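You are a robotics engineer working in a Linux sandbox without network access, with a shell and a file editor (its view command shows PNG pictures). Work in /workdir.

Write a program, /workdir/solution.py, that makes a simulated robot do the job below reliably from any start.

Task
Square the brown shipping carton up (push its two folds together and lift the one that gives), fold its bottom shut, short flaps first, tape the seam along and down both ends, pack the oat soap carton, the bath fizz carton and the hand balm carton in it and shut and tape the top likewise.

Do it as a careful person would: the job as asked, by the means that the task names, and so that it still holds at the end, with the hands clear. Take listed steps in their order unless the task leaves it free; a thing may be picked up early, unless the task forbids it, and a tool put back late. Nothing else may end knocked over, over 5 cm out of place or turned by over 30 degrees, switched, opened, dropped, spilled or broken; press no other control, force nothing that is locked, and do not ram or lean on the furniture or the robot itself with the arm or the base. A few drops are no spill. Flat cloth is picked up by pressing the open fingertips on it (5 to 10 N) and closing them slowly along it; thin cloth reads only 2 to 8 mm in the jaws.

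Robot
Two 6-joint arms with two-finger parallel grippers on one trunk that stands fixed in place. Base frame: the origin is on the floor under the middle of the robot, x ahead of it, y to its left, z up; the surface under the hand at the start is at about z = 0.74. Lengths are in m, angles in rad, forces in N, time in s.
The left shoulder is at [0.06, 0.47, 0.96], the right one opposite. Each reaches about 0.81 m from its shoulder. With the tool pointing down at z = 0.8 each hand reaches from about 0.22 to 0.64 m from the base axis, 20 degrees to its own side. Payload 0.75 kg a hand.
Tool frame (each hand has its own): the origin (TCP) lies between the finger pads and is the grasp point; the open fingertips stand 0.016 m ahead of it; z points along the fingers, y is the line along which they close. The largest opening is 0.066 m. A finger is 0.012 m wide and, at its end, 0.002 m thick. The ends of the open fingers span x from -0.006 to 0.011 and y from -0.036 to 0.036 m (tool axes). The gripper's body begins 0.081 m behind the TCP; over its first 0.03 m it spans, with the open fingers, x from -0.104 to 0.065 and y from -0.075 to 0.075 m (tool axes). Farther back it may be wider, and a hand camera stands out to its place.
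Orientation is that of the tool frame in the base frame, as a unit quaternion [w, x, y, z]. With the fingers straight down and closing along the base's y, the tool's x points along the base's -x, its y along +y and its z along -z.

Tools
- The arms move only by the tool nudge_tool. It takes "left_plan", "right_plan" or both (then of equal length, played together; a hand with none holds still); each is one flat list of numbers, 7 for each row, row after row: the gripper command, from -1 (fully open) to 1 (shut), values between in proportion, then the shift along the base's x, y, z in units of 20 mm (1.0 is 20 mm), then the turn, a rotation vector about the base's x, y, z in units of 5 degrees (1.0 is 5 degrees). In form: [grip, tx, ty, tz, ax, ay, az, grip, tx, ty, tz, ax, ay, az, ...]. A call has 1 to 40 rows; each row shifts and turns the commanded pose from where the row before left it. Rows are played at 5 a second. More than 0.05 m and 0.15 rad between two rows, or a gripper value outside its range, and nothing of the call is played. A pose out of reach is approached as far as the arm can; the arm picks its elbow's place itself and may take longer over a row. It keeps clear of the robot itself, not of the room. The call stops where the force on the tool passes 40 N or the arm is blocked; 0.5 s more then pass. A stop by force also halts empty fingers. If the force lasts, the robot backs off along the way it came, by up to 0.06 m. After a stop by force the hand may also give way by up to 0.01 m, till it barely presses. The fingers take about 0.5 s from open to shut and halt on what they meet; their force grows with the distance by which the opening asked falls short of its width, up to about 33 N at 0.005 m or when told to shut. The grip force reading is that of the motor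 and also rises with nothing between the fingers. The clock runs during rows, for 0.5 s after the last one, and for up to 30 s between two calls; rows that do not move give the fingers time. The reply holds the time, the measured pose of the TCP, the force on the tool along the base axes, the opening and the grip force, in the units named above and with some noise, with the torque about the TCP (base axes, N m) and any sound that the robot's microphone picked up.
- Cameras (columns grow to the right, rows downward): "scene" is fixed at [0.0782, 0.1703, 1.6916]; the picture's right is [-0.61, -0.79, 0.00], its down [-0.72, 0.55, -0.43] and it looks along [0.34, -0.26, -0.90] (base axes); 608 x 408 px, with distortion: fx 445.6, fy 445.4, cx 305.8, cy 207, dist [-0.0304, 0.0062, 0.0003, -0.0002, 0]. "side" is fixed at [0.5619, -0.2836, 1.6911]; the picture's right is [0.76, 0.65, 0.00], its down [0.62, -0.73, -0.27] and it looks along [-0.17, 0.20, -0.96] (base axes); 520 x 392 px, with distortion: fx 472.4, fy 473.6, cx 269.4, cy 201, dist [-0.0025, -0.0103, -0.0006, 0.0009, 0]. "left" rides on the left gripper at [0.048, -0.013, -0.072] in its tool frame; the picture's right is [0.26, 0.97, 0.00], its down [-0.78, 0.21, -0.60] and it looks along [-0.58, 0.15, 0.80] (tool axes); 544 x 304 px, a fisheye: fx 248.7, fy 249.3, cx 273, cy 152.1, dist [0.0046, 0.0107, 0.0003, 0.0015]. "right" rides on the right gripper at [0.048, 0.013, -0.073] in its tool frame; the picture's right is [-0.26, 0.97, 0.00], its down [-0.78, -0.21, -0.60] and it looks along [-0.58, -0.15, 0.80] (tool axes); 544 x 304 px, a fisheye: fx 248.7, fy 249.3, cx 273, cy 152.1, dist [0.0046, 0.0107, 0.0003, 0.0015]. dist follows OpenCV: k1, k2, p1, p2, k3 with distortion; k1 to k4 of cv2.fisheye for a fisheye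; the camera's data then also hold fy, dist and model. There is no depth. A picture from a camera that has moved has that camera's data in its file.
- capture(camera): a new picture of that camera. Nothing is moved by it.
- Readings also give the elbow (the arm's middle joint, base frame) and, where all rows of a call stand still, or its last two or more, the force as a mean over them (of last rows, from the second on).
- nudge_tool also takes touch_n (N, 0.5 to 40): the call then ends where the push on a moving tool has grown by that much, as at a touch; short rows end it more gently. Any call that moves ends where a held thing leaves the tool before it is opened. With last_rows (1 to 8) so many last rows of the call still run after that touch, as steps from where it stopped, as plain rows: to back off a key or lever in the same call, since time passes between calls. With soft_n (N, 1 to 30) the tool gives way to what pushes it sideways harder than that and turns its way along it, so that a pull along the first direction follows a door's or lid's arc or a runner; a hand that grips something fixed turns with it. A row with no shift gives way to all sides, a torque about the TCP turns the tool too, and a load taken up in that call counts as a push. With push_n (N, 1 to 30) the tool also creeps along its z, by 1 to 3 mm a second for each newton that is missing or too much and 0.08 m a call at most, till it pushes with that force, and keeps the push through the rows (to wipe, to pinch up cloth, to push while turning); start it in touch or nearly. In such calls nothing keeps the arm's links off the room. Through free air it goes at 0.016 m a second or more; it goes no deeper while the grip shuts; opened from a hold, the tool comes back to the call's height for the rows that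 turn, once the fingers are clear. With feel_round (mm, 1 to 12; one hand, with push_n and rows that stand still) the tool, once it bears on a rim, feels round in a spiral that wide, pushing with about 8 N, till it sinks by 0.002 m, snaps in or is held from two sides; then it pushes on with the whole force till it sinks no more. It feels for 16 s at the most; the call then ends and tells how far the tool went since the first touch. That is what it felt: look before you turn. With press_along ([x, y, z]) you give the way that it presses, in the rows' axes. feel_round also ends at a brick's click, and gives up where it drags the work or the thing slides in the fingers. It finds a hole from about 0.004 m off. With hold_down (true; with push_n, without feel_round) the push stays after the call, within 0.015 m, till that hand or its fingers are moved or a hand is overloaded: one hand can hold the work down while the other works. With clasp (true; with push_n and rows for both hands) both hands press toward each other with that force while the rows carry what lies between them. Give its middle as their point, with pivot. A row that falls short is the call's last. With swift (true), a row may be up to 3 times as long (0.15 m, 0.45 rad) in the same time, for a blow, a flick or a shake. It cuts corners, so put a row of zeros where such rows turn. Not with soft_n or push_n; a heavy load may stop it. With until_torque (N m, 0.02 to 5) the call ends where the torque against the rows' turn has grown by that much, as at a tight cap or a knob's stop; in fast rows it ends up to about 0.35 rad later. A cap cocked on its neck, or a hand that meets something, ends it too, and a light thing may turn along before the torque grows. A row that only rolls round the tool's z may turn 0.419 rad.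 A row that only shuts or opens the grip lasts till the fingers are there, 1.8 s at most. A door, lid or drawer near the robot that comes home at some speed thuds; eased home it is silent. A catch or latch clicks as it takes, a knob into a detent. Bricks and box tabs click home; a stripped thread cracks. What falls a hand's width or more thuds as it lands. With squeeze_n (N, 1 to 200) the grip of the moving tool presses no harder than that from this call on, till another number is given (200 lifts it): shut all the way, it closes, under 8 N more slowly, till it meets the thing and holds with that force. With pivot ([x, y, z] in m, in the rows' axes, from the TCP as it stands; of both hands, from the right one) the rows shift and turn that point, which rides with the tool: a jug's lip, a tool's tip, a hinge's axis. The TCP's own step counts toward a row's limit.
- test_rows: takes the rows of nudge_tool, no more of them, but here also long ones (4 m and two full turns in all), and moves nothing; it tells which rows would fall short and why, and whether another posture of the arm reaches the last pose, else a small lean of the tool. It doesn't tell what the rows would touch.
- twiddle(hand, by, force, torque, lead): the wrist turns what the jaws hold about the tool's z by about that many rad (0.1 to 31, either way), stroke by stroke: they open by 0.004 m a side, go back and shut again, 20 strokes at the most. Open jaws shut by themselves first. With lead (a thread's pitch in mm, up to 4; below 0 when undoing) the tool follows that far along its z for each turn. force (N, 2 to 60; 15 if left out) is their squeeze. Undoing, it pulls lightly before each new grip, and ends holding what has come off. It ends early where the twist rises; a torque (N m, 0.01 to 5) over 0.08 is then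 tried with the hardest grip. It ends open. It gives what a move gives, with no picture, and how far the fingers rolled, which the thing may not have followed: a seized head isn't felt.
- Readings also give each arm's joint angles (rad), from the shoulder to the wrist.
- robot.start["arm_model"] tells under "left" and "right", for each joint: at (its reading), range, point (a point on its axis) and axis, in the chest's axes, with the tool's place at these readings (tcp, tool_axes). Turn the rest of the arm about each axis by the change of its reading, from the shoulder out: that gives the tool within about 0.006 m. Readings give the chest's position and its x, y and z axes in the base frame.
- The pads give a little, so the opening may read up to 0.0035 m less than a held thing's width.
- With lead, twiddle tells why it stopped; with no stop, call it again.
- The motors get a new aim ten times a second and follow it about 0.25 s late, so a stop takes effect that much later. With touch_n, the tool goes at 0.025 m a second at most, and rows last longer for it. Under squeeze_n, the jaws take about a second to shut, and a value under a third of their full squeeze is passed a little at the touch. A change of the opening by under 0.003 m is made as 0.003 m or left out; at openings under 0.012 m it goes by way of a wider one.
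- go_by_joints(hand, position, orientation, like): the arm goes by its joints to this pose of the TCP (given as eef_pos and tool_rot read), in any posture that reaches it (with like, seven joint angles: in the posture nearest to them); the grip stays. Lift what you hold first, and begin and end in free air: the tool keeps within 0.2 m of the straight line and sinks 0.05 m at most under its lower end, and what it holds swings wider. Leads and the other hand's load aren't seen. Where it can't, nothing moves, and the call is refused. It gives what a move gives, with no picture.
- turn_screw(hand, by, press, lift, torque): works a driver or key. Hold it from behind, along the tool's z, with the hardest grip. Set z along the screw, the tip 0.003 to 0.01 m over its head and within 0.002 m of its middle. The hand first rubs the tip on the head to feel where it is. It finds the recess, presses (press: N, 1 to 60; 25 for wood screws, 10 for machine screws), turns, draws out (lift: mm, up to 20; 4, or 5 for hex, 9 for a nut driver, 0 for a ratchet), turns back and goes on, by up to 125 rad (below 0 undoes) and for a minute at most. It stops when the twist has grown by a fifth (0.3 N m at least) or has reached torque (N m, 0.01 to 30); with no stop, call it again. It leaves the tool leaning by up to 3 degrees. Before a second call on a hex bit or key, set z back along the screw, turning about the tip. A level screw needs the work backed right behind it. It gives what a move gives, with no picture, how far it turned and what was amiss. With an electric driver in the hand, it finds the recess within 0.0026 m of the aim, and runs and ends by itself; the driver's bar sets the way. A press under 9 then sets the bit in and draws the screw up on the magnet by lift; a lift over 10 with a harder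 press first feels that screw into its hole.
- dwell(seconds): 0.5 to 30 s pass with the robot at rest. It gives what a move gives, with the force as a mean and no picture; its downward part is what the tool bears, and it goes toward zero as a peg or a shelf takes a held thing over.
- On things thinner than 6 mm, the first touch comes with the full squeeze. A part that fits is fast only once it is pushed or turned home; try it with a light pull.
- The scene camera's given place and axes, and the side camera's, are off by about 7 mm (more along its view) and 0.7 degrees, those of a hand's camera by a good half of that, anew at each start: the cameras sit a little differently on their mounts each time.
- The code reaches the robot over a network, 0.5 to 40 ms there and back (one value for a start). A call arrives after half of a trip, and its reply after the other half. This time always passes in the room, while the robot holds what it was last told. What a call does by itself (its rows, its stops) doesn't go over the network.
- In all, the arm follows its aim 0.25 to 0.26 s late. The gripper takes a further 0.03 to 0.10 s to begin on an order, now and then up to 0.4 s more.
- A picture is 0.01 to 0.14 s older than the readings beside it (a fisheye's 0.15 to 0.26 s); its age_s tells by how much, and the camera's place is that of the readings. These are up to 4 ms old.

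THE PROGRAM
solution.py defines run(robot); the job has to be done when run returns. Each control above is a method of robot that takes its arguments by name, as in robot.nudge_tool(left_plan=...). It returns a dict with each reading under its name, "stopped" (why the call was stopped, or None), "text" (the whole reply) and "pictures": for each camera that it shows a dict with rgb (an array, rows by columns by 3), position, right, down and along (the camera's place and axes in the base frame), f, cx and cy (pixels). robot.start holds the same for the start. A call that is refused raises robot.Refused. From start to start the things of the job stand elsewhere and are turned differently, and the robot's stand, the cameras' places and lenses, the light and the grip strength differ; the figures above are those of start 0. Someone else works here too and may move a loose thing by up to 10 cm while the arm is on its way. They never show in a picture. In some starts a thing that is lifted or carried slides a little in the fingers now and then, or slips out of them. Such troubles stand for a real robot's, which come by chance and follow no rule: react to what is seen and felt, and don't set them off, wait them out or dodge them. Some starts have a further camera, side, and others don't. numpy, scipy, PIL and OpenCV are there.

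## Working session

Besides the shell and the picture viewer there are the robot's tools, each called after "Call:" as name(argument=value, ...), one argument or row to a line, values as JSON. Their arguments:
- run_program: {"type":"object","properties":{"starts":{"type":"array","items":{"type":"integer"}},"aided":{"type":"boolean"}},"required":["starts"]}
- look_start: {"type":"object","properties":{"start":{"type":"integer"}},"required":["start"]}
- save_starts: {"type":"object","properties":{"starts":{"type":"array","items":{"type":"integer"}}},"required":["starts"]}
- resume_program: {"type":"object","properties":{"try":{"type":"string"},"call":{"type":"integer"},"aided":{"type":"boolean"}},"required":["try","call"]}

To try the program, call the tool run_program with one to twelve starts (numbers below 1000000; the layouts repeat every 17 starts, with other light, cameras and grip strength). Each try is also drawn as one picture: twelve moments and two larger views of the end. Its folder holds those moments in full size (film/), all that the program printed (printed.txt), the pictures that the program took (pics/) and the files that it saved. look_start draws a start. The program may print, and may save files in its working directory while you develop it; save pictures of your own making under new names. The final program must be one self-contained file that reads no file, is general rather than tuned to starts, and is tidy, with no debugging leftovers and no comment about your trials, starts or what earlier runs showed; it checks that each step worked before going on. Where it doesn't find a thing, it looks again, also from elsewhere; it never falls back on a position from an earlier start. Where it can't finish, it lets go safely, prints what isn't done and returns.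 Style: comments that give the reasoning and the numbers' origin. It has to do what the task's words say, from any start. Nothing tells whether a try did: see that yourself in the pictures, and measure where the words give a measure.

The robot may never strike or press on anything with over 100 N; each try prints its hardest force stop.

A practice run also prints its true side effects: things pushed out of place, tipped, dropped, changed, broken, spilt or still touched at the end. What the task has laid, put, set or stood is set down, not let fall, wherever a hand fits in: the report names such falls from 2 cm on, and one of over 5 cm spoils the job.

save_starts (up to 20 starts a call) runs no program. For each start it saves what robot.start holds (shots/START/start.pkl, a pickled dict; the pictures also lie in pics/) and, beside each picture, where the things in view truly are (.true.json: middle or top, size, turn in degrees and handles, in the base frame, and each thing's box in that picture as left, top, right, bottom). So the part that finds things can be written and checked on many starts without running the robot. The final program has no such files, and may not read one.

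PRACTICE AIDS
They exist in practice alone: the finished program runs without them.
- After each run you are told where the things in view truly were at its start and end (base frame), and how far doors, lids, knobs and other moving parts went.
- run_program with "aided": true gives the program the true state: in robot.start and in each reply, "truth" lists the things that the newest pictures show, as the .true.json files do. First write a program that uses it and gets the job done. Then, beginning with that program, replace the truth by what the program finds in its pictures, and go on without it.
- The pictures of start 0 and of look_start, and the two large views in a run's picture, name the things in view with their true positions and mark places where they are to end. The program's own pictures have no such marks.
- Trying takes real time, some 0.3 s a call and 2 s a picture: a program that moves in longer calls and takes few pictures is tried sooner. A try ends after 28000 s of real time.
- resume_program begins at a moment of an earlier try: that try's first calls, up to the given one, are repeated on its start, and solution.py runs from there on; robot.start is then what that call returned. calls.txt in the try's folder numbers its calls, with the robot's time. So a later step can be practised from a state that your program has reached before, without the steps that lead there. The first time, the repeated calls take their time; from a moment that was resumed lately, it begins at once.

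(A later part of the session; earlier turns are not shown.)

Call:
run_program(
  starts=[178,179,180,181,182,183,184,185,186,187,188,189],
  aided=true,
)

```text
start 178: the program ran to its end; ended at 1291 s after 851 calls; force stops 0; side effects: none; picture: runs/110_start178/film.png
truly, at the start (base frame, m): brown shipping carton middle [0.401, -0.083, 0.742], turned -76.0 degrees; oat soap carton middle [0.41, 0.243, 0.764], turned -52.0 degrees; brown shipping carton inside top [0.358, -0.094, 0.818], turned -76.0 degrees; bath fizz carton middle [0.484, 0.281, 0.768], turned -52.0 degrees; hand balm carton middle [0.545, 0.334, 0.765], turned -52.0 degrees; brown shipping carton left wall middle [0.392, -0.049, 0.748], turned to 2.0 degrees (shut 90.0, open 0.0); brown shipping carton front bottom flap middle [0.315, -0.104, 0.742], turned to 0.0 degrees (shut 90.0, open 0.0); brown shipping carton left bottom flap middle [0.31, -0.069, 0.748], turned to 0.0 degrees (shut 90.0, open 0.0); brown shipping carton back wall middle [0.437, -0.228, 0.751], turned to 178.0 degrees (shut 90.0, open 0.0); brown shipping carton back bottom flap middle [0.351, -0.25, 0.751], turned to 0.0 degrees (shut 90.0, open 0.0); brown shipping carton front top flap middle [0.487, -0.062, 0.742], turned to 0.0 degrees (shut 90.0, open 0.0); brown shipping carton left top flap middle [0.475, -0.028, 0.748], turned to 0.0 degrees (shut 90.0, open 0.0); brown shipping carton back top flap middle [0.523, -0.207, 0.751], turned to 0.0 degrees (shut 90.0, open 0.0); green work board middle [0.48, 0.284, 0.744], turned -52.0 degrees; carton leaflet middle [0.764, -0.165, 0.873], turned -88.0 degrees; red tape gun middle [0.464, -0.5, 0.769], turned 25.0 degrees
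truly, at the end (base frame, m): brown shipping carton middle [0.433, -0.086, 0.792], turned -36.0 degrees; brown shipping carton inside top [0.388, -0.148, 0.748], turned -36.0 degrees; bath fizz carton middle [0.421, -0.152, 0.766], turned 54.0 degrees; hand balm carton middle [0.39, -0.14, 0.799], turned 55.0 degrees; brown shipping carton back top flap middle [0.37, -0.183, 0.843], turned to 90.2 degrees (shut 90.0, open 0.0); red tape gun middle [0.475, -0.497, 0.769], turned 23.0 degrees; brown shipping carton back wall middle [0.347, -0.213, 0.792], turned to 92.2 degrees (shut 90.0, open 0.0); green work board middle [0.48, 0.284, 0.744], turned -52.0 degrees; brown shipping carton left top flap middle [0.332, -0.105, 0.839], turned to 90.9 degrees (shut 90.0, open 0.0); brown shipping carton front top flap middle [0.411, -0.117, 0.843], turned to 90.3 degrees (shut 90.0, open 0.0); brown shipping carton back bottom flap middle [0.37, -0.183, 0.742], turned to 90.0 degrees (shut 90.0, open 0.0); brown shipping carton left wall middle [0.3, -0.084, 0.792], turned to 87.8 degrees (shut 90.0, open 0.0)
truly, parts that move: brown shipping carton left wall turns from 90 (shut) to 0 (open) degrees: 2 at the start, 2 to 135 on the way, 87.8 at the end; brown shipping carton front bottom flap turns from 90 (shut) to 0 (open) degrees: 0 at the start, 0 to 90.4 on the way, 90 at the end; brown shipping carton left bottom flap turns from 90 (shut) to 0 (open) degrees: 0 at the start, 0 to 157.8 on the way, 89.7 at the end; brown shipping carton back wall turns from 90 (shut) to 0 (open) degrees: 178 at the start, 45 to 178 on the way, 92.2 at the end; brown shipping carton back bottom flap turns from 90 (shut) to 0 (open) degrees: 0 at the start, 0 to 90.3 on the way,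 90 at the end; brown shipping carton front top flap turns from 90 (shut) to 0 (open) degrees: 0 at the start, -0.3 to 90.4 on the way, 90.3 at the end; brown shipping carton left top flap turns from 90 (shut) to 0 (open) degrees: 0 at the start, -0.8 to 158.7 on the way, 90.9 at the end; brown shipping carton back top flap turns from 90 (shut) to 0 (open) degrees: 0 at the start, -2.8 to 90.4 on the way, 90.2 at the end
[#851 t1291] The carton is packed and taped shut.
calls 851 t 1291 wall 1401

start 179: the program ran to its end; ended at 1766 s after 1179 calls; force stops 0; side effects: none; picture: runs/110_start179/film.png
truly, at the start (base frame, m): brown shipping carton middle [0.43, -0.189, 0.742], turned -95.0 degrees; oat soap carton middle [0.419, 0.216, 0.764], turned 149.0 degrees; brown shipping carton inside top [0.386, -0.185, 0.818], turned -95.0 degrees; bath fizz carton middle [0.364, 0.153, 0.768], turned 149.0 degrees; hand balm carton middle [0.327, 0.082, 0.765], turned 149.0 degrees; green work board middle [0.369, 0.152, 0.744], turned 149.0 degrees; brown shipping carton front bottom flap middle [0.342, -0.181, 0.742], turned to 0.0 degrees (shut 90.0, open 0.0); brown shipping carton left bottom flap middle [0.349, -0.146, 0.748], turned to 0.0 degrees (shut 90.0, open 0.0); brown shipping carton back bottom flap middle [0.327, -0.33, 0.751], turned to 0.0 degrees (shut 90.0, open 0.0); brown shipping carton left wall middle [0.433, -0.154, 0.748], turned to 2.0 degrees (shut 90.0, open 0.0); brown shipping carton back wall middle [0.416, -0.339, 0.751], turned to 178.0 degrees (shut 90.0, open 0.0); brown shipping carton left top flap middle [0.518, -0.162, 0.748], turned to 0.0 degrees (shut 90.0, open 0.0); brown shipping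 carton front top flap middle [0.518, -0.198, 0.742], turned to 0.0 degrees (shut 90.0, open 0.0); brown shipping carton back top flap middle [0.504, -0.347, 0.751], turned to 0.0 degrees (shut 90.0, open 0.0); carton leaflet middle [0.692, -0.198, 0.873], turned -106.0 degrees
truly, at the end (base frame, m): brown shipping carton middle [0.431, -0.085, 0.792], turned -36.0 degrees; oat soap carton middle [0.375, -0.108, 0.763], turned -125.0 degrees; brown shipping carton inside top [0.385, -0.146, 0.748], turned -36.0 degrees; bath fizz carton middle [0.416, -0.146, 0.766], turned -126.0 degrees; hand balm carton middle [0.38, -0.14, 0.799], turned -125.0 degrees; red tape gun middle [0.435, -0.57, 0.769], turned -1.0 degrees; brown shipping carton back top flap middle [0.366, -0.18, 0.843], turned to 90.3 degrees (shut 90.0, open 0.0); brown shipping carton back wall middle [0.343, -0.211, 0.792], turned to 91.8 degrees (shut 90.0, open 0.0); brown shipping carton right top flap middle [0.446, -0.192, 0.839], turned to 90.8 degrees (shut 90.0, open 0.0); brown shipping carton right wall middle [0.477, -0.214, 0.792], turned to 88.2 degrees (shut 90.0, open 0.0); brown shipping carton left top flap middle [0.328, -0.103, 0.838], turned to 91.9 degrees (shut 90.0, open 0.0); brown shipping carton front top flap middle [0.408, -0.115, 0.843], turned to 90.4 degrees (shut 90.0, open 0.0); brown shipping carton back bottom flap middle [0.366, -0.18, 0.742], turned to 90.0 degrees (shut 90.0, open 0.0); green work board middle [0.369, 0.152, 0.744], turned 149.0 degrees
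truly, parts that move: brown shipping carton front bottom flap turns from 90 (shut) to 0 (open) degrees: 0 at the start, 0 to 90.5 on the way, 90 at the end; brown shipping carton left bottom flap turns from 90 (shut) to 0 (open) degrees: 0 at the start, 0 to 158.5 on the way, 89.7 at the end; brown shipping carton back bottom flap turns from 90 (shut) to 0 (open) degrees: 0 at the start, 0 to 90.4 on the way, 90 at the end; brown shipping carton left wall turns from 90 (shut) to 0 (open) degrees: 2 at the start, 2 to 135 on the way, 88.2 at the end; brown shipping carton back wall turns from 90 (shut) to 0 (open) degrees: 178 at the start, 45 to 178 on the way, 91.8 at the end; brown shipping carton left top flap turns from 90 (shut) to 0 (open) degrees: 0 at the start, -0.8 to 158.5 on the way, 91.9 at the end; brown shipping carton front top flap turns from 90 (shut) to 0 (open) degrees: 0 at the start, 0 to 90.4 on the way, 90.4 at the end; brown shipping carton back top flap turns from 90 (shut) to 0 (open) degrees: 0 at the start, -3 to 90.5 on the way, 90.3 at the end
[#500 t741] Trouble while packing the oat soap carton: the oat soap carton was not where it had been seen
[#838 t1211] Trouble while closing its top: the tape gun slipped out of the right hand
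[#1043 t1538] The tape does not cover the seam and both ends.
[#1178 t1766] The carton is packed and taped shut.
calls 1178 t 1766 wall 1875

start 180: the program ran to its end; ended at 1256 s after 843 calls; force stops 0; side effects: none; picture: runs/110_start180/film.png
truly, at the start (base frame, m): oat soap carton middle [0.345, 0.274, 0.764], turned -126.0 degrees; brown shipping carton inside top [0.396, -0.111, 0.819], turned -95.0 degrees; bath fizz carton middle [0.402, 0.214, 0.768], turned -126.0 degrees; hand balm carton middle [0.47, 0.171, 0.765], turned -126.0 degrees; brown shipping carton back bottom flap middle [0.339, -0.257, 0.751], turned to 0.0 degrees (shut 90.0, open 0.0); brown shipping carton front bottom flap middle [0.352, -0.108, 0.742], turned to -0.0 degrees (shut 90.0, open 0.0); brown shipping carton back wall middle [0.428, -0.265, 0.751], turned to 178.0 degrees (shut 90.0, open 0.0); brown shipping carton left bottom flap middle [0.359, -0.073, 0.748], turned to 0.0 degrees (shut 90.0, open 0.0); brown shipping carton left wall middle [0.444, -0.08, 0.748], turned to 2.0 degrees (shut 90.0, open 0.0); brown shipping carton right bottom flap middle [0.34, -0.292, 0.744], turned to -0.0 degrees (shut 90.0, open 0.0); brown shipping carton right wall middle [0.425, -0.3, 0.744], turned to 2.0 degrees (shut 90.0, open 0.0); brown shipping carton back top flap middle [0.516, -0.272, 0.751], turned to 0.0 degrees (shut 90.0, open 0.0); brown shipping carton front top flap middle [0.529, -0.123, 0.742], turned to -0.0 degrees (shut 90.0, open 0.0); brown shipping carton left top flap middle [0.528, -0.087, 0.748], turned to 0.0 degrees (shut 90.0, open 0.0); brown shipping carton right top flap middle [0.509, -0.307, 0.744],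 turned to -0.0 degrees (shut 90.0, open 0.0); green work board middle [0.403, 0.219, 0.744], turned -126.0 degrees
truly, at the end (base frame, m): brown shipping carton middle [0.436, -0.081, 0.792], turned -37.0 degrees; oat soap carton middle [0.388, -0.104, 0.762], turned -128.0 degrees; brown shipping carton inside top [0.391, -0.143, 0.748], turned -37.0 degrees; bath fizz carton middle [0.426, -0.148, 0.766], turned -125.0 degrees; hand balm carton middle [0.394, -0.134, 0.799], turned -125.0 degrees; brown shipping carton back top flap middle [0.371, -0.177, 0.843], turned to 90.3 degrees (shut 90.0, open 0.0); brown shipping carton back wall middle [0.349, -0.207, 0.792], turned to 91.9 degrees (shut 90.0, open 0.0); brown shipping carton right top flap middle [0.451, -0.189, 0.839], turned to 90.5 degrees (shut 90.0, open 0.0); red tape gun middle [0.508, -0.569, 0.769], turned 20.0 degrees; brown shipping carton right wall middle [0.482, -0.211, 0.792], turned to 88.1 degrees (shut 90.0, open 0.0); green work board middle [0.403, 0.219, 0.744], turned -126.0 degrees; brown shipping carton left top flap middle [0.334, -0.1, 0.838], turned to 91.1 degrees (shut 90.0, open 0.0); brown shipping carton front top flap middle [0.414, -0.112, 0.843], turned to 90.4 degrees (shut 90.0, open 0.0); brown shipping carton back bottom flap middle [0.371, -0.177, 0.742], turned to 90.0 degrees (shut 90.0, open 0.0); brown shipping carton right bottom flap middle [0.451, -0.189, 0.745], turned to 89.7 degrees (shut 90.0, open 0.0); brown shipping carton left wall middle [0.303, -0.078, 0.792], turned to 88.1 degrees (shut 90.0, open 0.0)
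truly, parts that move: brown shipping carton back bottom flap turns from 90 (shut) to 0 (open) degrees: 0 at the start, 0 to 90.4 on the way, 90 at the end; brown shipping carton front bottom flap turns from 90 (shut) to 0 (open) degrees: -0 at the start, -0 to 90.6 on the way, 90 at the end; brown shipping carton back wall turns from 90 (shut) to 0 (open) degrees: 178 at the start, 45 to 178 on the way, 91.9 at the end; brown shipping carton left bottom flap turns from 90 (shut) to 0 (open) degrees: 0 at the start, 0 to 162 on the way, 89.7 at the end; brown shipping carton left wall turns from 90 (shut) to 0 (open) degrees: 2 at the start, 2 to 135 on the way, 88.1 at the end; brown shipping carton right bottom flap turns from 90 (shut) to 0 (open) degrees: -0 at the start, -0 to 160.1 on the way, 89.7 at the end; brown shipping carton right wall turns from 90 (shut) to 0 (open) degrees: 2 at the start, 2 to 135 on the way, 88.1 at the end; brown shipping carton back top flap turns from 90 (shut) to 0 (open) degrees: 0 at the start, -2.4 to 90.4 on the way, 90.3 at the end
[#843 t1256] The carton is packed and taped shut.
calls 843 t 1256 wall 1381

start 181: the program ran to its end; ended at 1412 s after 940 calls; force stops 0; side effects: none; picture: runs/110_start181/film.png
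truly, at the start (base frame, m): brown shipping carton middle [0.444, -0.161, 0.742], turned -120.0 degrees; oat soap carton middle [0.303, 0.085, 0.764], turned -73.0 degrees; brown shipping carton inside top [0.405, -0.139, 0.818], turned -120.0 degrees; bath fizz carton middle [0.386, 0.096, 0.768], turned -73.0 degrees; hand balm carton middle [0.46, 0.124, 0.765], turned -73.0 degrees; green work board middle [0.382, 0.1, 0.744], turned -73.0 degrees; brown shipping carton left bottom flap middle [0.388, -0.088, 0.748], turned to 0.0 degrees (shut 90.0, open 0.0); brown shipping carton back bottom flap middle [0.292, -0.246, 0.751], turned to 0.0 degrees (shut 90.0, open 0.0); brown shipping carton front bottom flap middle [0.367, -0.116, 0.742], turned to 0.0 degrees (shut 90.0, open 0.0); brown shipping carton right bottom flap middle [0.278, -0.278, 0.744], turned to -0.0 degrees (shut 90.0, open 0.0); brown shipping carton back wall middle [0.369, -0.291, 0.751], turned to 178.0 degrees (shut 90.0, open 0.0); brown shipping carton left wall middle [0.462, -0.131, 0.748], turned to 2.0 degrees (shut 90.0, open 0.0); brown shipping carton back top flap middle [0.446, -0.335, 0.751], turned to 0.0 degrees (shut 90.0, open 0.0); brown shipping carton front top flap middle [0.521, -0.206, 0.742], turned to 0.0 degrees (shut 90.0, open 0.0); brown shipping carton left top flap middle [0.535, -0.173, 0.748], turned to 0.0 degrees (shut 90.0, open 0.0)
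truly, at the end (base frame, m): brown shipping carton middle [0.439, -0.082, 0.792], turned -36.0 degrees; oat soap carton middle [0.385, -0.102, 0.763], turned -126.0 degrees; brown shipping carton inside top [0.394, -0.144, 0.748], turned -36.0 degrees; bath fizz carton middle [0.425, -0.147, 0.766], turned -125.0 degrees; hand balm carton middle [0.391, -0.139, 0.799], turned -126.0 degrees; red tape gun middle [0.444, -0.557, 0.769], turned 6.0 degrees; brown shipping carton back top flap middle [0.372, -0.176, 0.843], turned to 90.5 degrees (shut 90.0, open 0.0); brown shipping carton back wall middle [0.35, -0.207, 0.792], turned to 90.6 degrees (shut 90.0, open 0.0); brown shipping carton left top flap middle [0.335, -0.101, 0.837], turned to 93.7 degrees (shut 90.0, open 0.0); brown shipping carton front top flap middle [0.416, -0.113, 0.843], turned to 90.5 degrees (shut 90.0, open 0.0); brown shipping carton back bottom flap middle [0.372, -0.176, 0.742], turned to 90.0 degrees (shut 90.0, open 0.0)
truly, parts that move: brown shipping carton left bottom flap turns from 90 (shut) to 0 (open) degrees: 0 at the start, 0 to 161.1 on the way, 89.7 at the end; brown shipping carton back bottom flap turns from 90 (shut) to 0 (open) degrees: 0 at the start, 0 to 90.7 on the way, 90 at the end; brown shipping carton front bottom flap turns from 90 (shut) to 0 (open) degrees: 0 at the start, 0 to 90.8 on the way, 90 at the end; brown shipping carton right bottom flap turns from 90 (shut) to 0 (open) degrees: -0 at the start, -0 to 157.2 on the way, 89.9 at the end; brown shipping carton back wall turns from 90 (shut) to 0 (open) degrees: 178 at the start, 45 to 178 on the way, 90.6 at the end; brown shipping carton left wall turns from 90 (shut) to 0 (open) degrees: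 2 at the start, 2 to 135 on the way, 89.4 at the end; brown shipping carton back top flap turns from 90 (shut) to 0 (open) degrees: 0 at the start, -1.6 to 90.6 on the way, 90.5 at the end; brown shipping carton front top flap turns from 90 (shut) to 0 (open) degrees: 0 at the start, -0.8 to 90.5 on the way, 90.5 at the end
[#678 t987] Trouble while packing the hand balm carton: the hand balm carton was not where it had been seen
[#940 t1412] The carton is packed and taped shut.
calls 940 t 1412 wall 1482

start 182: the program ran to its end; ended at 1322 s after 861 calls; force stops 0; side effects: none; picture: runs/110_start182/film.png
truly, at the start (base frame, m): brown shipping carton middle [0.453, -0.174, 0.742], turned -102.0 degrees; oat soap carton middle [0.42, 0.045, 0.764], turned -25.0 degrees; brown shipping carton inside top [0.41, -0.165, 0.818], turned -102.0 degrees; bath fizz carton middle [0.468, 0.113, 0.768], turned -25.0 degrees; hand balm carton middle [0.497, 0.188, 0.765], turned -25.0 degrees; green work board middle [0.462, 0.114, 0.744], turned -25.0 degrees; brown shipping carton left bottom flap middle [0.377, -0.122, 0.748], turned to 0.0 degrees (shut 90.0, open 0.0); brown shipping carton front bottom flap middle [0.366, -0.156, 0.742], turned to 0.0 degrees (shut 90.0, open 0.0); brown shipping carton back bottom flap middle [0.335, -0.303, 0.751], turned to 0.0 degrees (shut 90.0, open 0.0); brown shipping carton left wall middle [0.46, -0.14, 0.748], turned to 2.0 degrees (shut 90.0, open 0.0); brown shipping carton right bottom flap middle [0.332, -0.338, 0.744], turned to -0.0 degrees (shut 90.0, open 0.0); brown shipping carton back wall middle [0.422, -0.321, 0.751], turned to 178.0 degrees (shut 90.0, open 0.0);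 brown shipping carton left top flap middle [0.543, -0.157, 0.748], turned to 0.0 degrees (shut 90.0, open 0.0); brown shipping carton front top flap middle [0.54, -0.192, 0.742], turned to 0.0 degrees (shut 90.0, open 0.0); brown shipping carton back top flap middle [0.509, -0.339, 0.751], turned to 0.0 degrees (shut 90.0, open 0.0)
truly, at the end (base frame, m): brown shipping carton middle [0.438, -0.087, 0.792], turned -38.0 degrees; oat soap carton middle [0.39, -0.114, 0.762], turned 52.0 degrees; brown shipping carton inside top [0.391, -0.148, 0.748], turned -38.0 degrees; hand balm carton middle [0.389, -0.144, 0.799], turned 54.0 degrees; brown shipping carton back top flap middle [0.372, -0.182, 0.843], turned to 90.3 degrees (shut 90.0, open 0.0); brown shipping carton back wall middle [0.348, -0.212, 0.792], turned to 92.3 degrees (shut 90.0, open 0.0); brown shipping carton left top flap middle [0.336, -0.103, 0.838], turned to 91.0 degrees (shut 90.0, open 0.0); brown shipping carton front top flap middle [0.414, -0.118, 0.843], turned to 90.3 degrees (shut 90.0, open 0.0); brown shipping carton back bottom flap middle [0.372, -0.182, 0.742], turned to 90.0 degrees (shut 90.0, open 0.0); red tape gun middle [0.57, -0.612, 0.769], turned 4.0 degrees
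truly, parts that move: brown shipping carton left bottom flap turns from 90 (shut) to 0 (open) degrees: 0 at the start, 0 to 158.6 on the way, 89.7 at the end; brown shipping carton front bottom flap turns from 90 (shut) to 0 (open) degrees: 0 at the start, -0.7 to 90.4 on the way, 90 at the end; brown shipping carton back bottom flap turns from 90 (shut) to 0 (open) degrees: 0 at the start, -0.4 to 90.4 on the way, 90 at the end; brown shipping carton left wall turns from 90 (shut) to 0 (open) degrees: 2 at the start, 2 to 135 on the way, 87.7 at the end; brown shipping carton right bottom flap turns from 90 (shut) to 0 (open) degrees: -0 at the start, -0 to 157 on the way, 89.8 at the end; brown shipping carton back wall turns from 90 (shut) to 0 (open) degrees: 178 at the start, 45 to 178 on the way, 92.3 at the end; brown shipping carton left top flap turns from 90 (shut) to 0 (open) degrees: 0 at the start, -0.7 to 158.3 on the way, 91 at the end; brown shipping carton front top flap turns from 90 (shut) to 0 (open) degrees: 0 at the start, -1.1 to 90.4 on the way, 90.3 at the end
[#861 t1322] The carton is packed and taped shut.
calls 861 t 1322 wall 1395

start 183: the program ran to its end; ended at 1996 s after 1328 calls; force stops 0; side effects: none; picture: runs/110_start183/film.png
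truly, at the start (base frame, m): brown shipping carton middle [0.47, -0.106, 0.742], turned -104.0 degrees; oat soap carton middle [0.351, 0.143, 0.764], turned -63.0 degrees; brown shipping carton inside top [0.427, -0.095, 0.818], turned -104.0 degrees; bath fizz carton middle [0.431, 0.167, 0.768], turned -63.0 degrees; hand balm carton middle [0.501, 0.207, 0.765], turned -63.0 degrees; green work board middle [0.427, 0.17, 0.744], turned -63.0 degrees; brown shipping carton back bottom flap middle [0.347, -0.229, 0.751], turned to 0.0 degrees (shut 90.0, open 0.0); brown shipping carton right bottom flap middle [0.342, -0.264, 0.744], turned to -0.0 degrees (shut 90.0, open 0.0); brown shipping carton front bottom flap middle [0.384, -0.084, 0.742], turned to 0.0 degrees (shut 90.0, open 0.0); brown shipping carton left bottom flap middle [0.397, -0.051, 0.748], turned to 0.0 degrees (shut 90.0, open 0.0); brown shipping carton back wall middle [0.433, -0.251, 0.751], turned to 178.0 degrees (shut 90.0, open 0.0); brown shipping carton left wall middle [0.479, -0.072, 0.748], turned to 2.0 degrees (shut 90.0, open 0.0); brown shipping carton back top flap middle [0.52, -0.273, 0.751], turned to 0.0 degrees (shut 90.0, open 0.0); brown shipping carton front top flap middle [0.556, -0.127, 0.742], turned to 0.0 degrees (shut 90.0, open 0.0); brown shipping carton left top flap middle [0.561, -0.093, 0.748], turned to 0.0 degrees (shut 90.0, open 0.0)
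truly, at the end (base frame, m): brown shipping carton middle [0.439, -0.075, 0.792], turned -35.0 degrees; oat soap carton middle [0.392, -0.099, 0.762], turned 54.0 degrees; brown shipping carton inside top [0.395, -0.137, 0.748], turned -35.0 degrees; bath fizz carton middle [0.429, -0.139, 0.766], turned -126.0 degrees; hand balm carton middle [0.393, -0.131, 0.799], turned -125.0 degrees; red tape gun middle [0.466, -0.515, 0.769], turned 3.0 degrees; brown shipping carton back top flap middle [0.374, -0.17, 0.843], turned to 90.3 degrees (shut 90.0, open 0.0); brown shipping carton back wall middle [0.352, -0.201, 0.792], turned to 90.6 degrees (shut 90.0, open 0.0); brown shipping carton left top flap middle [0.335, -0.095, 0.838], turned to 91.1 degrees (shut 90.0, open 0.0); brown shipping carton front top flap middle [0.417, -0.106, 0.843], turned to 90.4 degrees (shut 90.0, open 0.0); brown shipping carton back bottom flap middle [0.374, -0.17, 0.742], turned to 90.0 degrees (shut 90.0, open 0.0); green work board middle [0.427, 0.17, 0.744], turned -63.0 degrees
truly, parts that move: brown shipping carton back bottom flap turns from 90 (shut) to 0 (open) degrees: 0 at the start, -3.6 to 90.5 on the way, 90 at the end; brown shipping carton right bottom flap turns from 90 (shut) to 0 (open) degrees: -0 at the start, -0 to 154.4 on the way, 89.9 at the end; brown shipping carton front bottom flap turns from 90 (shut) to 0 (open) degrees: 0 at the start, -5.1 to 90.5 on the way, 90 at the end; brown shipping carton left bottom flap turns from 90 (shut) to 0 (open) degrees: 0 at the start, 0 to 160.1 on the way, 89.7 at the end; brown shipping carton back wall turns from 90 (shut) to 0 (open) degrees: 178 at the start, 45 to 178 on the way, 90.6 at the end; brown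 shipping carton left wall turns from 90 (shut) to 0 (open) degrees: 2 at the start, 2 to 135 on the way, 89.4 at the end; brown shipping carton back top flap turns from 90 (shut) to 0 (open) degrees: 0 at the start, -2.9 to 90.4 on the way, 90.3 at the end; brown shipping carton front top flap turns from 90 (shut) to 0 (open) degrees: 0 at the start, -0.5 to 90.4 on the way, 90.4 at the end
[#391 t544] Trouble while closing its bottom: the tape gun does not sit well in the hand
[#488 t701] Trouble while closing its bottom: the tape gun does not sit well in the hand
[#1328 t1996] The carton is packed and taped shut.
calls 1328 t 1996 wall 1907

start 184: the program ran to its end; ended at 1514 s after 962 calls; force stops 0; side effects: none; picture: runs/110_start184/film.png
truly, at the start (base frame, m): brown shipping carton middle [0.431, -0.242, 0.742], turned -113.0 degrees; oat soap carton middle [0.467, 0.181, 0.764], turned 133.0 degrees; brown shipping carton inside top [0.39, -0.225, 0.818], turned -113.0 degrees; bath fizz carton middle [0.397, 0.136, 0.768], turned 133.0 degrees; hand balm carton middle [0.342, 0.077, 0.765], turned 133.0 degrees; green work board middle [0.402, 0.133, 0.744], turned 133.0 degrees; brown shipping carton left bottom flap middle [0.367, -0.177, 0.748], turned to 0.0 degrees (shut 90.0, open 0.0); brown shipping carton front bottom flap middle [0.349, -0.207, 0.742], turned to 0.0 degrees (shut 90.0, open 0.0); brown shipping carton left wall middle [0.445, -0.209, 0.748], turned to 2.0 degrees (shut 90.0, open 0.0); brown shipping carton back bottom flap middle [0.291, -0.346, 0.751], turned to 0.0 degrees (shut 90.0, open 0.0); brown shipping carton back wall middle [0.373, -0.38, 0.751], turned to 178.0 degrees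 (shut 90.0, open 0.0); brown shipping carton left top flap middle [0.523, -0.242, 0.748], turned to 0.0 degrees (shut 90.0, open 0.0); brown shipping carton front top flap middle [0.513, -0.276, 0.742], turned to 0.0 degrees (shut 90.0, open 0.0); brown shipping carton back top flap middle [0.455, -0.414, 0.751], turned to 0.0 degrees (shut 90.0, open 0.0); carton leaflet middle [0.72, -0.231, 0.873], turned -94.0 degrees
truly, at the end (base frame, m): brown shipping carton middle [0.436, -0.079, 0.792], turned -37.0 degrees; oat soap carton middle [0.383, -0.099, 0.763], turned -125.0 degrees; brown shipping carton inside top [0.39, -0.14, 0.748], turned -37.0 degrees; bath fizz carton middle [0.42, -0.145, 0.766], turned 52.0 degrees; hand balm carton middle [0.387, -0.135, 0.799], turned 54.0 degrees; brown shipping carton back top flap middle [0.371, -0.175, 0.843], turned to 90.2 degrees (shut 90.0, open 0.0); brown shipping carton back wall middle [0.348, -0.205, 0.792], turned to 92.4 degrees (shut 90.0, open 0.0); brown shipping carton right top flap middle [0.45, -0.188, 0.839], turned to 90.5 degrees (shut 90.0, open 0.0); red tape gun middle [0.482, -0.598, 0.769], turned 25.0 degrees; brown shipping carton right wall middle [0.481, -0.21, 0.792], turned to 87.6 degrees (shut 90.0, open 0.0); brown shipping carton left top flap middle [0.334, -0.096, 0.838], turned to 91.3 degrees (shut 90.0, open 0.0); brown shipping carton front top flap middle [0.413, -0.11, 0.843], turned to 90.4 degrees (shut 90.0, open 0.0); brown shipping carton back bottom flap middle [0.371, -0.175, 0.742], turned to 90.0 degrees (shut 90.0, open 0.0)
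truly, parts that move: brown shipping carton left bottom flap turns from 90 (shut) to 0 (open) degrees: 0 at the start, 0 to 156.8 on the way, 89.7 at the end; brown shipping carton front bottom flap turns from 90 (shut) to 0 (open) degrees: 0 at the start, 0 to 90.4 on the way, 90 at the end; brown shipping carton left wall turns from 90 (shut) to 0 (open) degrees: 2 at the start, 2 to 135 on the way, 87.6 at the end; brown shipping carton back bottom flap turns from 90 (shut) to 0 (open) degrees: 0 at the start, 0 to 90.4 on the way, 90 at the end; brown shipping carton back wall turns from 90 (shut) to 0 (open) degrees: 178 at the start, 45 to 178 on the way, 92.4 at the end; brown shipping carton left top flap turns from 90 (shut) to 0 (open) degrees: 0 at the start, -1 to 158.3 on the way, 91.3 at the end; brown shipping carton front top flap turns from 90 (shut) to 0 (open) degrees: 0 at the start, -0.1 to 90.4 on the way, 90.4 at the end; brown shipping carton back top flap turns from 90 (shut) to 0 (open) degrees: 0 at the start, -3.2 to 90.4 on the way, 90.2 at the end
[#841 t1321] Trouble while closing its top: the tape gun slipped out of the right hand
[#961 t1514] The carton is packed and taped shut.
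calls 961 t 1514 wall 1561

start 185: the program ran to its end; ended at 1628 s after 1071 calls; force stops 0; side effects: none; picture: runs/110_start185/film.png
truly, at the start (base frame, m): brown shipping carton middle [0.343, -0.115, 0.742], turned -117.0 degrees; oat soap carton middle [0.345, 0.173, 0.764], turned -71.0 degrees; brown shipping carton inside top [0.303, -0.095, 0.818], turned -117.0 degrees; bath fizz carton middle [0.427, 0.185, 0.768], turned -71.0 degrees; hand balm carton middle [0.501, 0.215, 0.765], turned -71.0 degrees; green work board middle [0.424, 0.189, 0.744], turned -71.0 degrees; brown shipping carton front top flap middle [0.422, -0.155, 0.742], turned to 0.0 degrees (shut 90.0, open 0.0); brown shipping carton left top flap middle [0.435, -0.121, 0.748], turned to 0.0 degrees (shut 90.0, open 0.0); brown shipping carton back top flap middle [0.355, -0.288, 0.751], turned to 0.0 degrees (shut 90.0, open 0.0); brown shipping carton left wall middle [0.359, -0.083, 0.748], turned to 2.0 degrees (shut 90.0, open 0.0); brown shipping carton back wall middle [0.276, -0.248, 0.751], turned to 178.0 degrees (shut 90.0, open 0.0); carton leaflet middle [0.61, -0.245, 0.873], turned -89.0 degrees; brown shipping carton front bottom flap middle [0.264, -0.075, 0.742], turned to 0.0 degrees (shut 90.0, open 0.0); brown shipping carton left bottom flap middle [0.283, -0.045, 0.748], turned to 0.0 degrees (shut 90.0, open 0.0); brown shipping carton back bottom flap middle [0.196, -0.208, 0.751], turned to 0.0 degrees (shut 90.0, open 0.0)
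truly, at the end (base frame, m): brown shipping carton middle [0.415, -0.095, 0.792], turned -42.0 degrees; oat soap carton middle [0.365, -0.114, 0.762], turned -132.0 degrees; brown shipping carton inside top [0.364, -0.152, 0.748], turned -42.0 degrees; bath fizz carton middle [0.398, -0.161, 0.766], turned -132.0 degrees; hand balm carton middle [0.366, -0.144, 0.799], turned -130.0 degrees; brown shipping carton back top flap middle [0.343, -0.185, 0.843], turned to 90.3 degrees (shut 90.0, open 0.0); brown shipping carton right top flap middle [0.42, -0.205, 0.837], turned to 93.1 degrees (shut 90.0, open 0.0); brown shipping carton back wall middle [0.317, -0.214, 0.792], turned to 92.4 degrees (shut 90.0, open 0.0); brown shipping carton right wall middle [0.45, -0.229, 0.792], turned to 87.6 degrees (shut 90.0, open 0.0); red tape gun middle [0.472, -0.609, 0.769], turned -8.0 degrees; brown shipping carton front top flap middle [0.39, -0.124, 0.843], turned to 90.4 degrees (shut 90.0, open 0.0); brown shipping carton left top flap middle [0.312, -0.104, 0.837], turned to 93.3 degrees (shut 90.0, open 0.0); brown shipping carton back bottom flap middle [0.343, -0.185, 0.742], turned to 90.0 degrees (shut 90.0, open 0.0); green work board middle [0.424, 0.189, 0.744], turned -71.0 degrees; carton leaflet middle [0.61, -0.245, 0.873], turned -89.0 degrees; brown shipping carton left wall middle [0.283, -0.08, 0.792], turned to 87.6 degrees (shut 90.0, open 0.0)
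truly, parts that move: brown shipping carton front top flap turns from 90 (shut) to 0 (open) degrees: 0 at the start, -1.6 to 90.4 on the way, 90.4 at the end; brown shipping carton left top flap turns from 90 (shut) to 0 (open) degrees: 0 at the start, -0.6 to 163.6 on the way, 93.3 at the end; brown shipping carton back top flap turns from 90 (shut) to 0 (open) degrees: 0 at the start, -0.6 to 90.4 on the way, 90.3 at the end; brown shipping carton left wall turns from 90 (shut) to 0 (open) degrees: 2 at the start, 2 to 135 on the way, 87.6 at the end; brown shipping carton back wall turns from 90 (shut) to 0 (open) degrees: 178 at the start, 45 to 178 on the way, 92.4 at the end; brown shipping carton front bottom flap turns from 90 (shut) to 0 (open) degrees: 0 at the start, 0 to 90.4 on the way, 90 at the end; brown shipping carton left bottom flap turns from 90 (shut) to 0 (open) degrees: 0 at the start, 0 to 160.1 on the way, 89.7 at the end; brown shipping carton back bottom flap turns from 90 (shut) to 0 (open) degrees: 0 at the start, 0 to 90.4 on the way, 90 at the end
[#805 t1191] Trouble while closing its top: the hands have no room there
[#944 t1453] Trouble while closing its top: the tape gun slipped out of the right hand
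[#1070 t1628] The carton is packed and taped shut.
calls 1070 t 1628 wall 1667

start 186: the program ran to its end; ended at 1422 s after 944 calls; force stops 0; side effects: none; picture: runs/110_start186/film.png
truly, at the start (base frame, m): brown shipping carton middle [0.347, -0.189, 0.742], turned -97.0 degrees; oat soap carton middle [0.523, 0.086, 0.764], turned 82.0 degrees; brown shipping carton inside top [0.303, -0.184, 0.818], turned -97.0 degrees; bath fizz carton middle [0.444, 0.112, 0.768], turned 82.0 degrees; hand balm carton middle [0.364, 0.119, 0.765], turned 82.0 degrees; brown shipping carton front top flap middle [0.435, -0.2, 0.742], turned to 0.0 degrees (shut 90.0, open 0.0); brown shipping carton back top flap middle [0.417, -0.349, 0.751], turned to 0.0 degrees (shut 90.0, open 0.0); green work board middle [0.445, 0.107, 0.744], turned 82.0 degrees; brown shipping carton left top flap middle [0.436, -0.165, 0.748], turned to 0.0 degrees (shut 90.0, open 0.0); brown shipping carton back wall middle [0.329, -0.338, 0.751], turned to 178.0 degrees (shut 90.0, open 0.0); brown shipping carton left wall middle [0.351, -0.155, 0.748], turned to 2.0 degrees (shut 90.0, open 0.0); carton leaflet middle [0.641, -0.271, 0.873], turned -98.0 degrees; brown shipping carton front bottom flap middle [0.259, -0.178, 0.742], turned to 0.0 degrees (shut 90.0, open 0.0); brown shipping carton left bottom flap middle [0.267, -0.144, 0.748], turned to 0.0 degrees (shut 90.0, open 0.0); brown shipping carton back bottom flap middle [0.24, -0.327, 0.751], turned to 0.0 degrees (shut 90.0, open 0.0); red tape gun middle [0.469, -0.585, 0.769], turned -3.0 degrees
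truly, at the end (base frame, m): brown shipping carton middle [0.424, -0.089, 0.792], turned -38.0 degrees; oat soap carton middle [0.369, -0.109, 0.763], turned -127.0 degrees; brown shipping carton inside top [0.377, -0.149, 0.748], turned -38.0 degrees; bath fizz carton middle [0.409, -0.153, 0.766], turned 53.0 degrees; hand balm carton middle [0.375, -0.141, 0.799], turned -127.0 degrees; brown shipping carton back top flap middle [0.355, -0.181, 0.843], turned to 90.4 degrees (shut 90.0, open 0.0); brown shipping carton back wall middle [0.331, -0.211, 0.792], turned to 91.0 degrees (shut 90.0, open 0.0); brown shipping carton right top flap middle [0.436, -0.196, 0.837], turned to 93.3 degrees (shut 90.0, open 0.0); red tape gun middle [0.48, -0.584, 0.769], turned -2.0 degrees; brown shipping carton right wall middle [0.466, -0.219, 0.792], turned to 89.0 degrees (shut 90.0, open 0.0); brown shipping carton front top flap middle [0.401, -0.119, 0.843], turned to 90.6 degrees (shut 90.0, open 0.0); brown shipping carton left top flap middle [0.32, -0.104, 0.836], turned to 95.2 degrees (shut 90.0, open 0.0); brown shipping carton back bottom flap middle [0.355, -0.181, 0.742], turned to 90.0 degrees (shut 90.0, open 0.0); carton leaflet middle [0.641, -0.271, 0.873], turned -98.0 degrees; brown shipping carton left wall middle [0.29, -0.081, 0.792], turned to 89.0 degrees (shut 90.0, open 0.0)
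truly, parts that move: brown shipping carton front top flap turns from 90 (shut) to 0 (open) degrees: 0 at the start, -0.5 to 90.6 on the way, 90.6 at the end; brown shipping carton back top flap turns from 90 (shut) to 0 (open) degrees: 0 at the start, -1.9 to 90.6 on the way, 90.4 at the end; brown shipping carton left top flap turns from 90 (shut) to 0 (open) degrees: 0 at the start, -0.7 to 156.5 on the way, 95.2 at the end; brown shipping carton back wall turns from 90 (shut) to 0 (open) degrees: 178 at the start, 45 to 178 on the way, 91 at the end; brown shipping carton left wall turns from 90 (shut) to 0 (open) degrees: 2 at the start, 2 to 135 on the way, 89 at the end; brown shipping carton front bottom flap turns from 90 (shut) to 0 (open) degrees: 0 at the start, 0 to 91 on the way, 90 at the end; brown shipping carton left bottom flap turns from 90 (shut) to 0 (open) degrees: 0 at the start, 0 to 156.8 on the way, 89.7 at the end; brown shipping carton back bottom flap turns from 90 (shut) to 0 (open) degrees: 0 at the start, 0 to 90.8 on the way, 90 at the end
[#944 t1422] The carton is packed and taped shut.
calls 944 t 1422 wall 1481

start 187: the program ran to its end; ended at 1267 s after 851 calls; force stops 0; side effects: none; picture: runs/110_start187/film.png
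truly, at the start (base frame, m): brown shipping carton middle [0.375, -0.056, 0.742], turned -86.0 degrees; oat soap carton middle [0.446, 0.166, 0.764], turned 67.0 degrees; brown shipping carton inside top [0.331, -0.059, 0.818], turned -86.0 degrees; bath fizz carton middle [0.377, 0.212, 0.768], turned 67.0 degrees; hand balm carton middle [0.301, 0.239, 0.765], turned 67.0 degrees; green work board middle [0.377, 0.207, 0.744], turned 67.0 degrees; brown shipping carton back bottom flap middle [0.297, -0.212, 0.751], turned to 0.0 degrees (shut 90.0, open 0.0); brown shipping carton back wall middle [0.386, -0.206, 0.751], turned to 178.0 degrees (shut 90.0, open 0.0); brown shipping carton front bottom flap middle [0.287, -0.062, 0.742], turned to 0.0 degrees (shut 90.0, open 0.0); brown shipping carton left bottom flap middle [0.288, -0.027, 0.748], turned to 0.0 degrees (shut 90.0, open 0.0); brown shipping carton left wall middle [0.373, -0.021, 0.748], turned to 2.0 degrees (shut 90.0, open 0.0); brown shipping carton back top flap middle [0.475, -0.199, 0.751], turned to 0.0 degrees (shut 90.0, open 0.0); brown shipping carton front top flap middle [0.464, -0.05, 0.742], turned to 0.0 degrees (shut 90.0, open 0.0); brown shipping carton left top flap middle [0.458, -0.015, 0.748], turned to 0.0 degrees (shut 90.0, open 0.0); carton leaflet middle [0.718, -0.1, 0.873], turned -80.0 degrees
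truly, at the end (base frame, m): brown shipping carton middle [0.428, -0.089, 0.792], turned -38.0 degrees; oat soap carton middle [0.376, -0.109, 0.762], turned 54.0 degrees; brown shipping carton inside top [0.38, -0.149, 0.748], turned -38.0 degrees; bath fizz carton middle [0.415, -0.151, 0.766], turned 52.0 degrees; hand balm carton middle [0.383, -0.14, 0.799], turned 53.0 degrees; red tape gun middle [0.47, -0.475, 0.769], turned 9.0 degrees; brown shipping carton back top flap middle [0.361, -0.183, 0.843], turned to 90.2 degrees (shut 90.0, open 0.0); brown shipping carton back wall middle [0.337, -0.213, 0.792], turned to 92.4 degrees (shut 90.0, open 0.0); brown shipping carton right top flap middle [0.439, -0.197, 0.839], turned to 90.1 degrees (shut 90.0, open 0.0); brown shipping carton right wall middle [0.47, -0.22, 0.792], turned to 87.6 degrees (shut 90.0, open 0.0); green work board middle [0.377, 0.207, 0.744], turned 67.0 degrees; brown shipping carton front top flap middle [0.404, -0.119, 0.843], turned to 90.3 degrees (shut 90.0, open 0.0); brown shipping carton left top flap middle [0.326, -0.104, 0.839], turned to 90.0 degrees (shut 90.0, open 0.0); brown shipping carton back bottom flap middle [0.361, -0.183, 0.742], turned to 90.0 degrees (shut 90.0, open 0.0); brown shipping carton left wall middle [0.295, -0.082, 0.792], turned to 87.6 degrees (shut 90.0, open 0.0)
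truly, parts that move: brown shipping carton back bottom flap turns from 90 (shut) to 0 (open) degrees: 0 at the start, 0 to 90.3 on the way, 90 at the end; brown shipping carton back wall turns from 90 (shut) to 0 (open) degrees: 178 at the start, 45 to 178 on the way, 92.4 at the end; brown shipping carton front bottom flap turns from 90 (shut) to 0 (open) degrees: 0 at the start, 0 to 90.4 on the way, 90 at the end; brown shipping carton left bottom flap turns from 90 (shut) to 0 (open) degrees: 0 at the start, 0 to 155.4 on the way, 89.7 at the end; brown shipping carton left wall turns from 90 (shut) to 0 (open) degrees: 2 at the start, 2 to 135 on the way, 87.6 at the end; brown shipping carton back top flap turns from 90 (shut) to 0 (open) degrees: 0 at the start, -0.3 to 90.4 on the way, 90.2 at the end; brown shipping carton front top flap turns from 90 (shut) to 0 (open) degrees: 0 at the start, -3.2 to 90.3 on the way, 90.3 at the end; brown shipping carton left top flap turns from 90 (shut) to 0 (open) degrees: 0 at the start, -0.4 to 154.9 on the way, 90 at the end
[#851 t1267] The carton is packed and taped shut.
calls 851 t 1267 wall 1361

start 188: the program ran to its end; ended at 1450 s after 998 calls; force stops 0; side effects: none; picture: runs/110_start188/film.png
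truly, at the start (base frame, m): brown shipping carton middle [0.395, -0.142, 0.742], turned -52.0 degrees; oat soap carton middle [0.567, 0.205, 0.764], turned 145.0 degrees; brown shipping carton inside top [0.36, -0.17, 0.818], turned -52.0 degrees; bath fizz carton middle [0.507, 0.147, 0.768], turned 145.0 degrees; hand balm carton middle [0.465, 0.078, 0.765], turned 145.0 degrees; brown shipping carton left bottom flap middle [0.306, -0.167, 0.748], turned to 0.0 degrees (shut 90.0, open 0.0); brown shipping carton front bottom flap middle [0.325, -0.197, 0.742], turned to 0.0 degrees (shut 90.0, open 0.0); brown shipping carton left wall middle [0.373, -0.115, 0.748], turned to 2.0 degrees (shut 90.0, open 0.0); brown shipping carton back bottom flap middle [0.417, -0.315, 0.751], turned to 0.0 degrees (shut 90.0, open 0.0); brown shipping carton back wall middle [0.487, -0.261, 0.751], turned to 178.0 degrees (shut 90.0, open 0.0); green work board middle [0.513, 0.145, 0.744], turned 145.0 degrees; brown shipping carton right bottom flap middle [0.442, -0.341, 0.744], turned to -0.0 degrees (shut 90.0, open 0.0); brown shipping carton left top flap middle [0.44, -0.062, 0.748], turned to 0.0 degrees (shut 90.0, open 0.0); brown shipping carton right wall middle [0.509, -0.288, 0.744], turned to 2.0 degrees (shut 90.0, open 0.0); brown shipping carton front top flap middle [0.465, -0.088, 0.742], turned to 0.0 degrees (shut 90.0, open 0.0); brown shipping carton back top flap middle [0.557, -0.206, 0.751], turned to 0.0 degrees (shut 90.0, open 0.0)
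truly, at the end (base frame, m): brown shipping carton middle [0.426, -0.08, 0.792], turned -36.0 degrees; oat soap carton middle [0.377, -0.104, 0.762], turned -124.0 degrees; brown shipping carton inside top [0.381, -0.142, 0.748], turned -36.0 degrees; bath fizz carton middle [0.416, -0.149, 0.766], turned -124.0 degrees; hand balm carton middle [0.381, -0.138, 0.799], turned -124.0 degrees; brown shipping carton back top flap middle [0.363, -0.177, 0.843], turned to 90.2 degrees (shut 90.0, open 0.0); brown shipping carton back wall middle [0.34, -0.208, 0.792], turned to 92.1 degrees (shut 90.0, open 0.0); brown shipping carton right top flap middle [0.442, -0.188, 0.839], turned to 90.3 degrees (shut 90.0, open 0.0); brown shipping carton right wall middle [0.474, -0.209, 0.792], turned to 87.9 degrees (shut 90.0, open 0.0); red tape gun middle [0.504, -0.616, 0.769], turned 7.0 degrees; brown shipping carton left top flap middle [0.324, -0.1, 0.839], turned to 90.6 degrees (shut 90.0, open 0.0); brown shipping carton front top flap middle [0.404, -0.111, 0.843], turned to 90.3 degrees (shut 90.0, open 0.0); brown shipping carton back bottom flap middle [0.363, -0.177, 0.742], turned to 90.0 degrees (shut 90.0, open 0.0)
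truly, parts that move: brown shipping carton left bottom flap turns from 90 (shut) to 0 (open) degrees: 0 at the start, 0 to 158.8 on the way, 89.7 at the end; brown shipping carton front bottom flap turns from 90 (shut) to 0 (open) degrees: 0 at the start, 0 to 90.5 on the way, 90 at the end; brown shipping carton left wall turns from 90 (shut) to 0 (open) degrees: 2 at the start, 2 to 135 on the way, 87.9 at the end; brown shipping carton back bottom flap turns from 90 (shut) to 0 (open) degrees: 0 at the start, 0 to 90.4 on the way, 90 at the end; brown shipping carton back wall turns from 90 (shut) to 0 (open) degrees: 178 at the start, 45 to 178 on the way, 92.1 at the end; brown shipping carton right bottom flap turns from 90 (shut) to 0 (open) degrees: -0 at the start, -0 to 160.2 on the way, 89.8 at the end; brown shipping carton left top flap turns from 90 (shut) to 0 (open) degrees: 0 at the start, -0.7 to 159.1 on the way, 90.6 at the end; brown shipping carton right wall turns from 90 (shut) to 0 (open) degrees: 2 at the start, 2 to 135 on the way, 87.9 at the end
[#354 t538] Trouble while closing its bottom: the tape gun slipped out of the right hand
[#529 t792] Trouble while packing the oat soap carton: the oat soap carton slipped out of the left hand
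[#562 t833] Trouble while packing the oat soap carton: the oat soap carton slipped out of the left hand
[#995 t1450] The carton is packed and taped shut.
calls 995 t 1450 wall 1505

start 189: the program ran to its end; ended at 1560 s after 1068 calls; force stops 0; side effects: carton back top is still touched; carton front top is still touched; ct gun is still touched; picture: runs/110_start189/film.png
truly, at the start (base frame, m): brown shipping carton middle [0.308, -0.238, 0.742], turned -69.0 degrees; oat soap carton middle [0.34, 0.063, 0.764], turned -76.0 degrees; brown shipping carton inside top [0.267, -0.254, 0.818], turned -69.0 degrees; bath fizz carton middle [0.423, 0.069, 0.768], turned -76.0 degrees; hand balm carton middle [0.499, 0.093, 0.765], turned -76.0 degrees; brown shipping carton back wall middle [0.361, -0.378, 0.751], turned to 178.0 degrees (shut 90.0, open 0.0); brown shipping carton back top flap middle [0.444, -0.347, 0.751], turned to 0.0 degrees (shut 90.0, open 0.0); brown shipping carton back bottom flap middle [0.278, -0.409, 0.751], turned to 0.0 degrees (shut 90.0, open 0.0); green work board middle [0.42, 0.073, 0.744], turned -76.0 degrees; brown shipping carton front top flap middle [0.392, -0.207, 0.742], turned to 0.0 degrees (shut 90.0, open 0.0); brown shipping carton left wall middle [0.296, -0.205, 0.748], turned to 2.0 degrees (shut 90.0, open 0.0); brown shipping carton front bottom flap middle [0.225, -0.269, 0.742], turned to 0.0 degrees (shut 90.0, open 0.0); brown shipping carton left top flap middle [0.376, -0.175, 0.748], turned to 0.0 degrees (shut 90.0, open 0.0); brown shipping carton left bottom flap middle [0.217, -0.235, 0.748], turned to 0.0 degrees (shut 90.0, open 0.0); red tape gun middle [0.328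, -0.621, 0.769], turned 7.0 degrees; carton leaflet middle [0.664, -0.302, 0.873], turned -95.0 degrees
truly, at the end (base frame, m): brown shipping carton middle [0.42, -0.105, 0.792], turned -35.0 degrees; oat soap carton middle [0.368, -0.132, 0.762], turned 56.0 degrees; brown shipping carton inside top [0.375, -0.168, 0.748], turned -35.0 degrees; bath fizz carton middle [0.41, -0.172, 0.766], turned -123.0 degrees; hand balm carton middle [0.375, -0.165, 0.799], turned -124.0 degrees; brown shipping carton left top flap middle [0.319, -0.126, 0.839], turned to 90.5 degrees (shut 90.0, open 0.0); brown shipping carton front top flap middle [0.398, -0.136, 0.843], turned to 90.3 degrees (shut 90.0, open 0.0); brown shipping carton back top flap middle [0.359, -0.203, 0.843], turned to 90.3 degrees (shut 90.0, open 0.0); red tape gun middle [0.326, -0.617, 0.873], turned 19.0 degrees; brown shipping carton left wall middle [0.286, -0.105, 0.792], turned to 87.5 degrees (shut 90.0, open 0.0); brown shipping carton back wall middle [0.337, -0.234, 0.792], turned to 92.5 degrees (shut 90.0, open 0.0); brown shipping carton left bottom flap middle [0.319, -0.126, 0.745], turned to 89.7 degrees (shut 90.0, open 0.0); brown shipping carton right top flap middle [0.438, -0.213, 0.839], turned to 90.2 degrees (shut 90.0, open 0.0); brown shipping carton front bottom flap middle [0.398, -0.136, 0.742], turned to 90.0 degrees (shut 90.0, open 0.0); brown shipping carton back bottom flap middle [0.359, -0.203, 0.742], turned to 90.0 degrees (shut 90.0, open 0.0); brown shipping carton right wall middle [0.47, -0.234, 0.792], turned to 87.5 degrees (shut 90.0, open 0.0)
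truly, parts that move: brown shipping carton back wall turns from 90 (shut) to 0 (open) degrees: 178 at the start, 45 to 178 on the way, 92.5 at the end; brown shipping carton back top flap turns from 90 (shut) to 0 (open) degrees: 0 at the start, -2 to 90.4 on the way, 90.3 at the end; brown shipping carton back bottom flap turns from 90 (shut) to 0 (open) degrees: 0 at the start, 0 to 90.3 on the way, 90 at the end; brown shipping carton front top flap turns from 90 (shut) to 0 (open) degrees: 0 at the start, 0 to 90.3 on the way, 90.3 at the end; brown shipping carton left wall turns from 90 (shut) to 0 (open) degrees: 2 at the start, 2 to 135 on the way, 87.5 at the end; brown shipping carton front bottom flap turns from 90 (shut) to 0 (open) degrees: 0 at the start, 0 to 90.4 on the way, 90 at the end; brown shipping carton left top flap turns from 90 (shut) to 0 (open) degrees: 0 at the start, -0.7 to 156.7 on the way, 90.5 at the end; brown shipping carton left bottom flap turns from 90 (shut) to 0 (open) degrees: 0 at the start, 0 to 153.6 on the way, 89.7 at the end
[#631 t970] Trouble while packing the oat soap carton: the oat soap carton slipped out of the left hand
[#846 t1250] Trouble while packing the hand balm carton: the hand balm carton slipped out of the right hand
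[#969 t1422] Trouble while closing its top: the hands have no room there
[#1065 t1560] Trouble while closing its top: the tape gun does not sit well in the hand
stopped at 1066
calls 1066 t 1560 wall 1567
```

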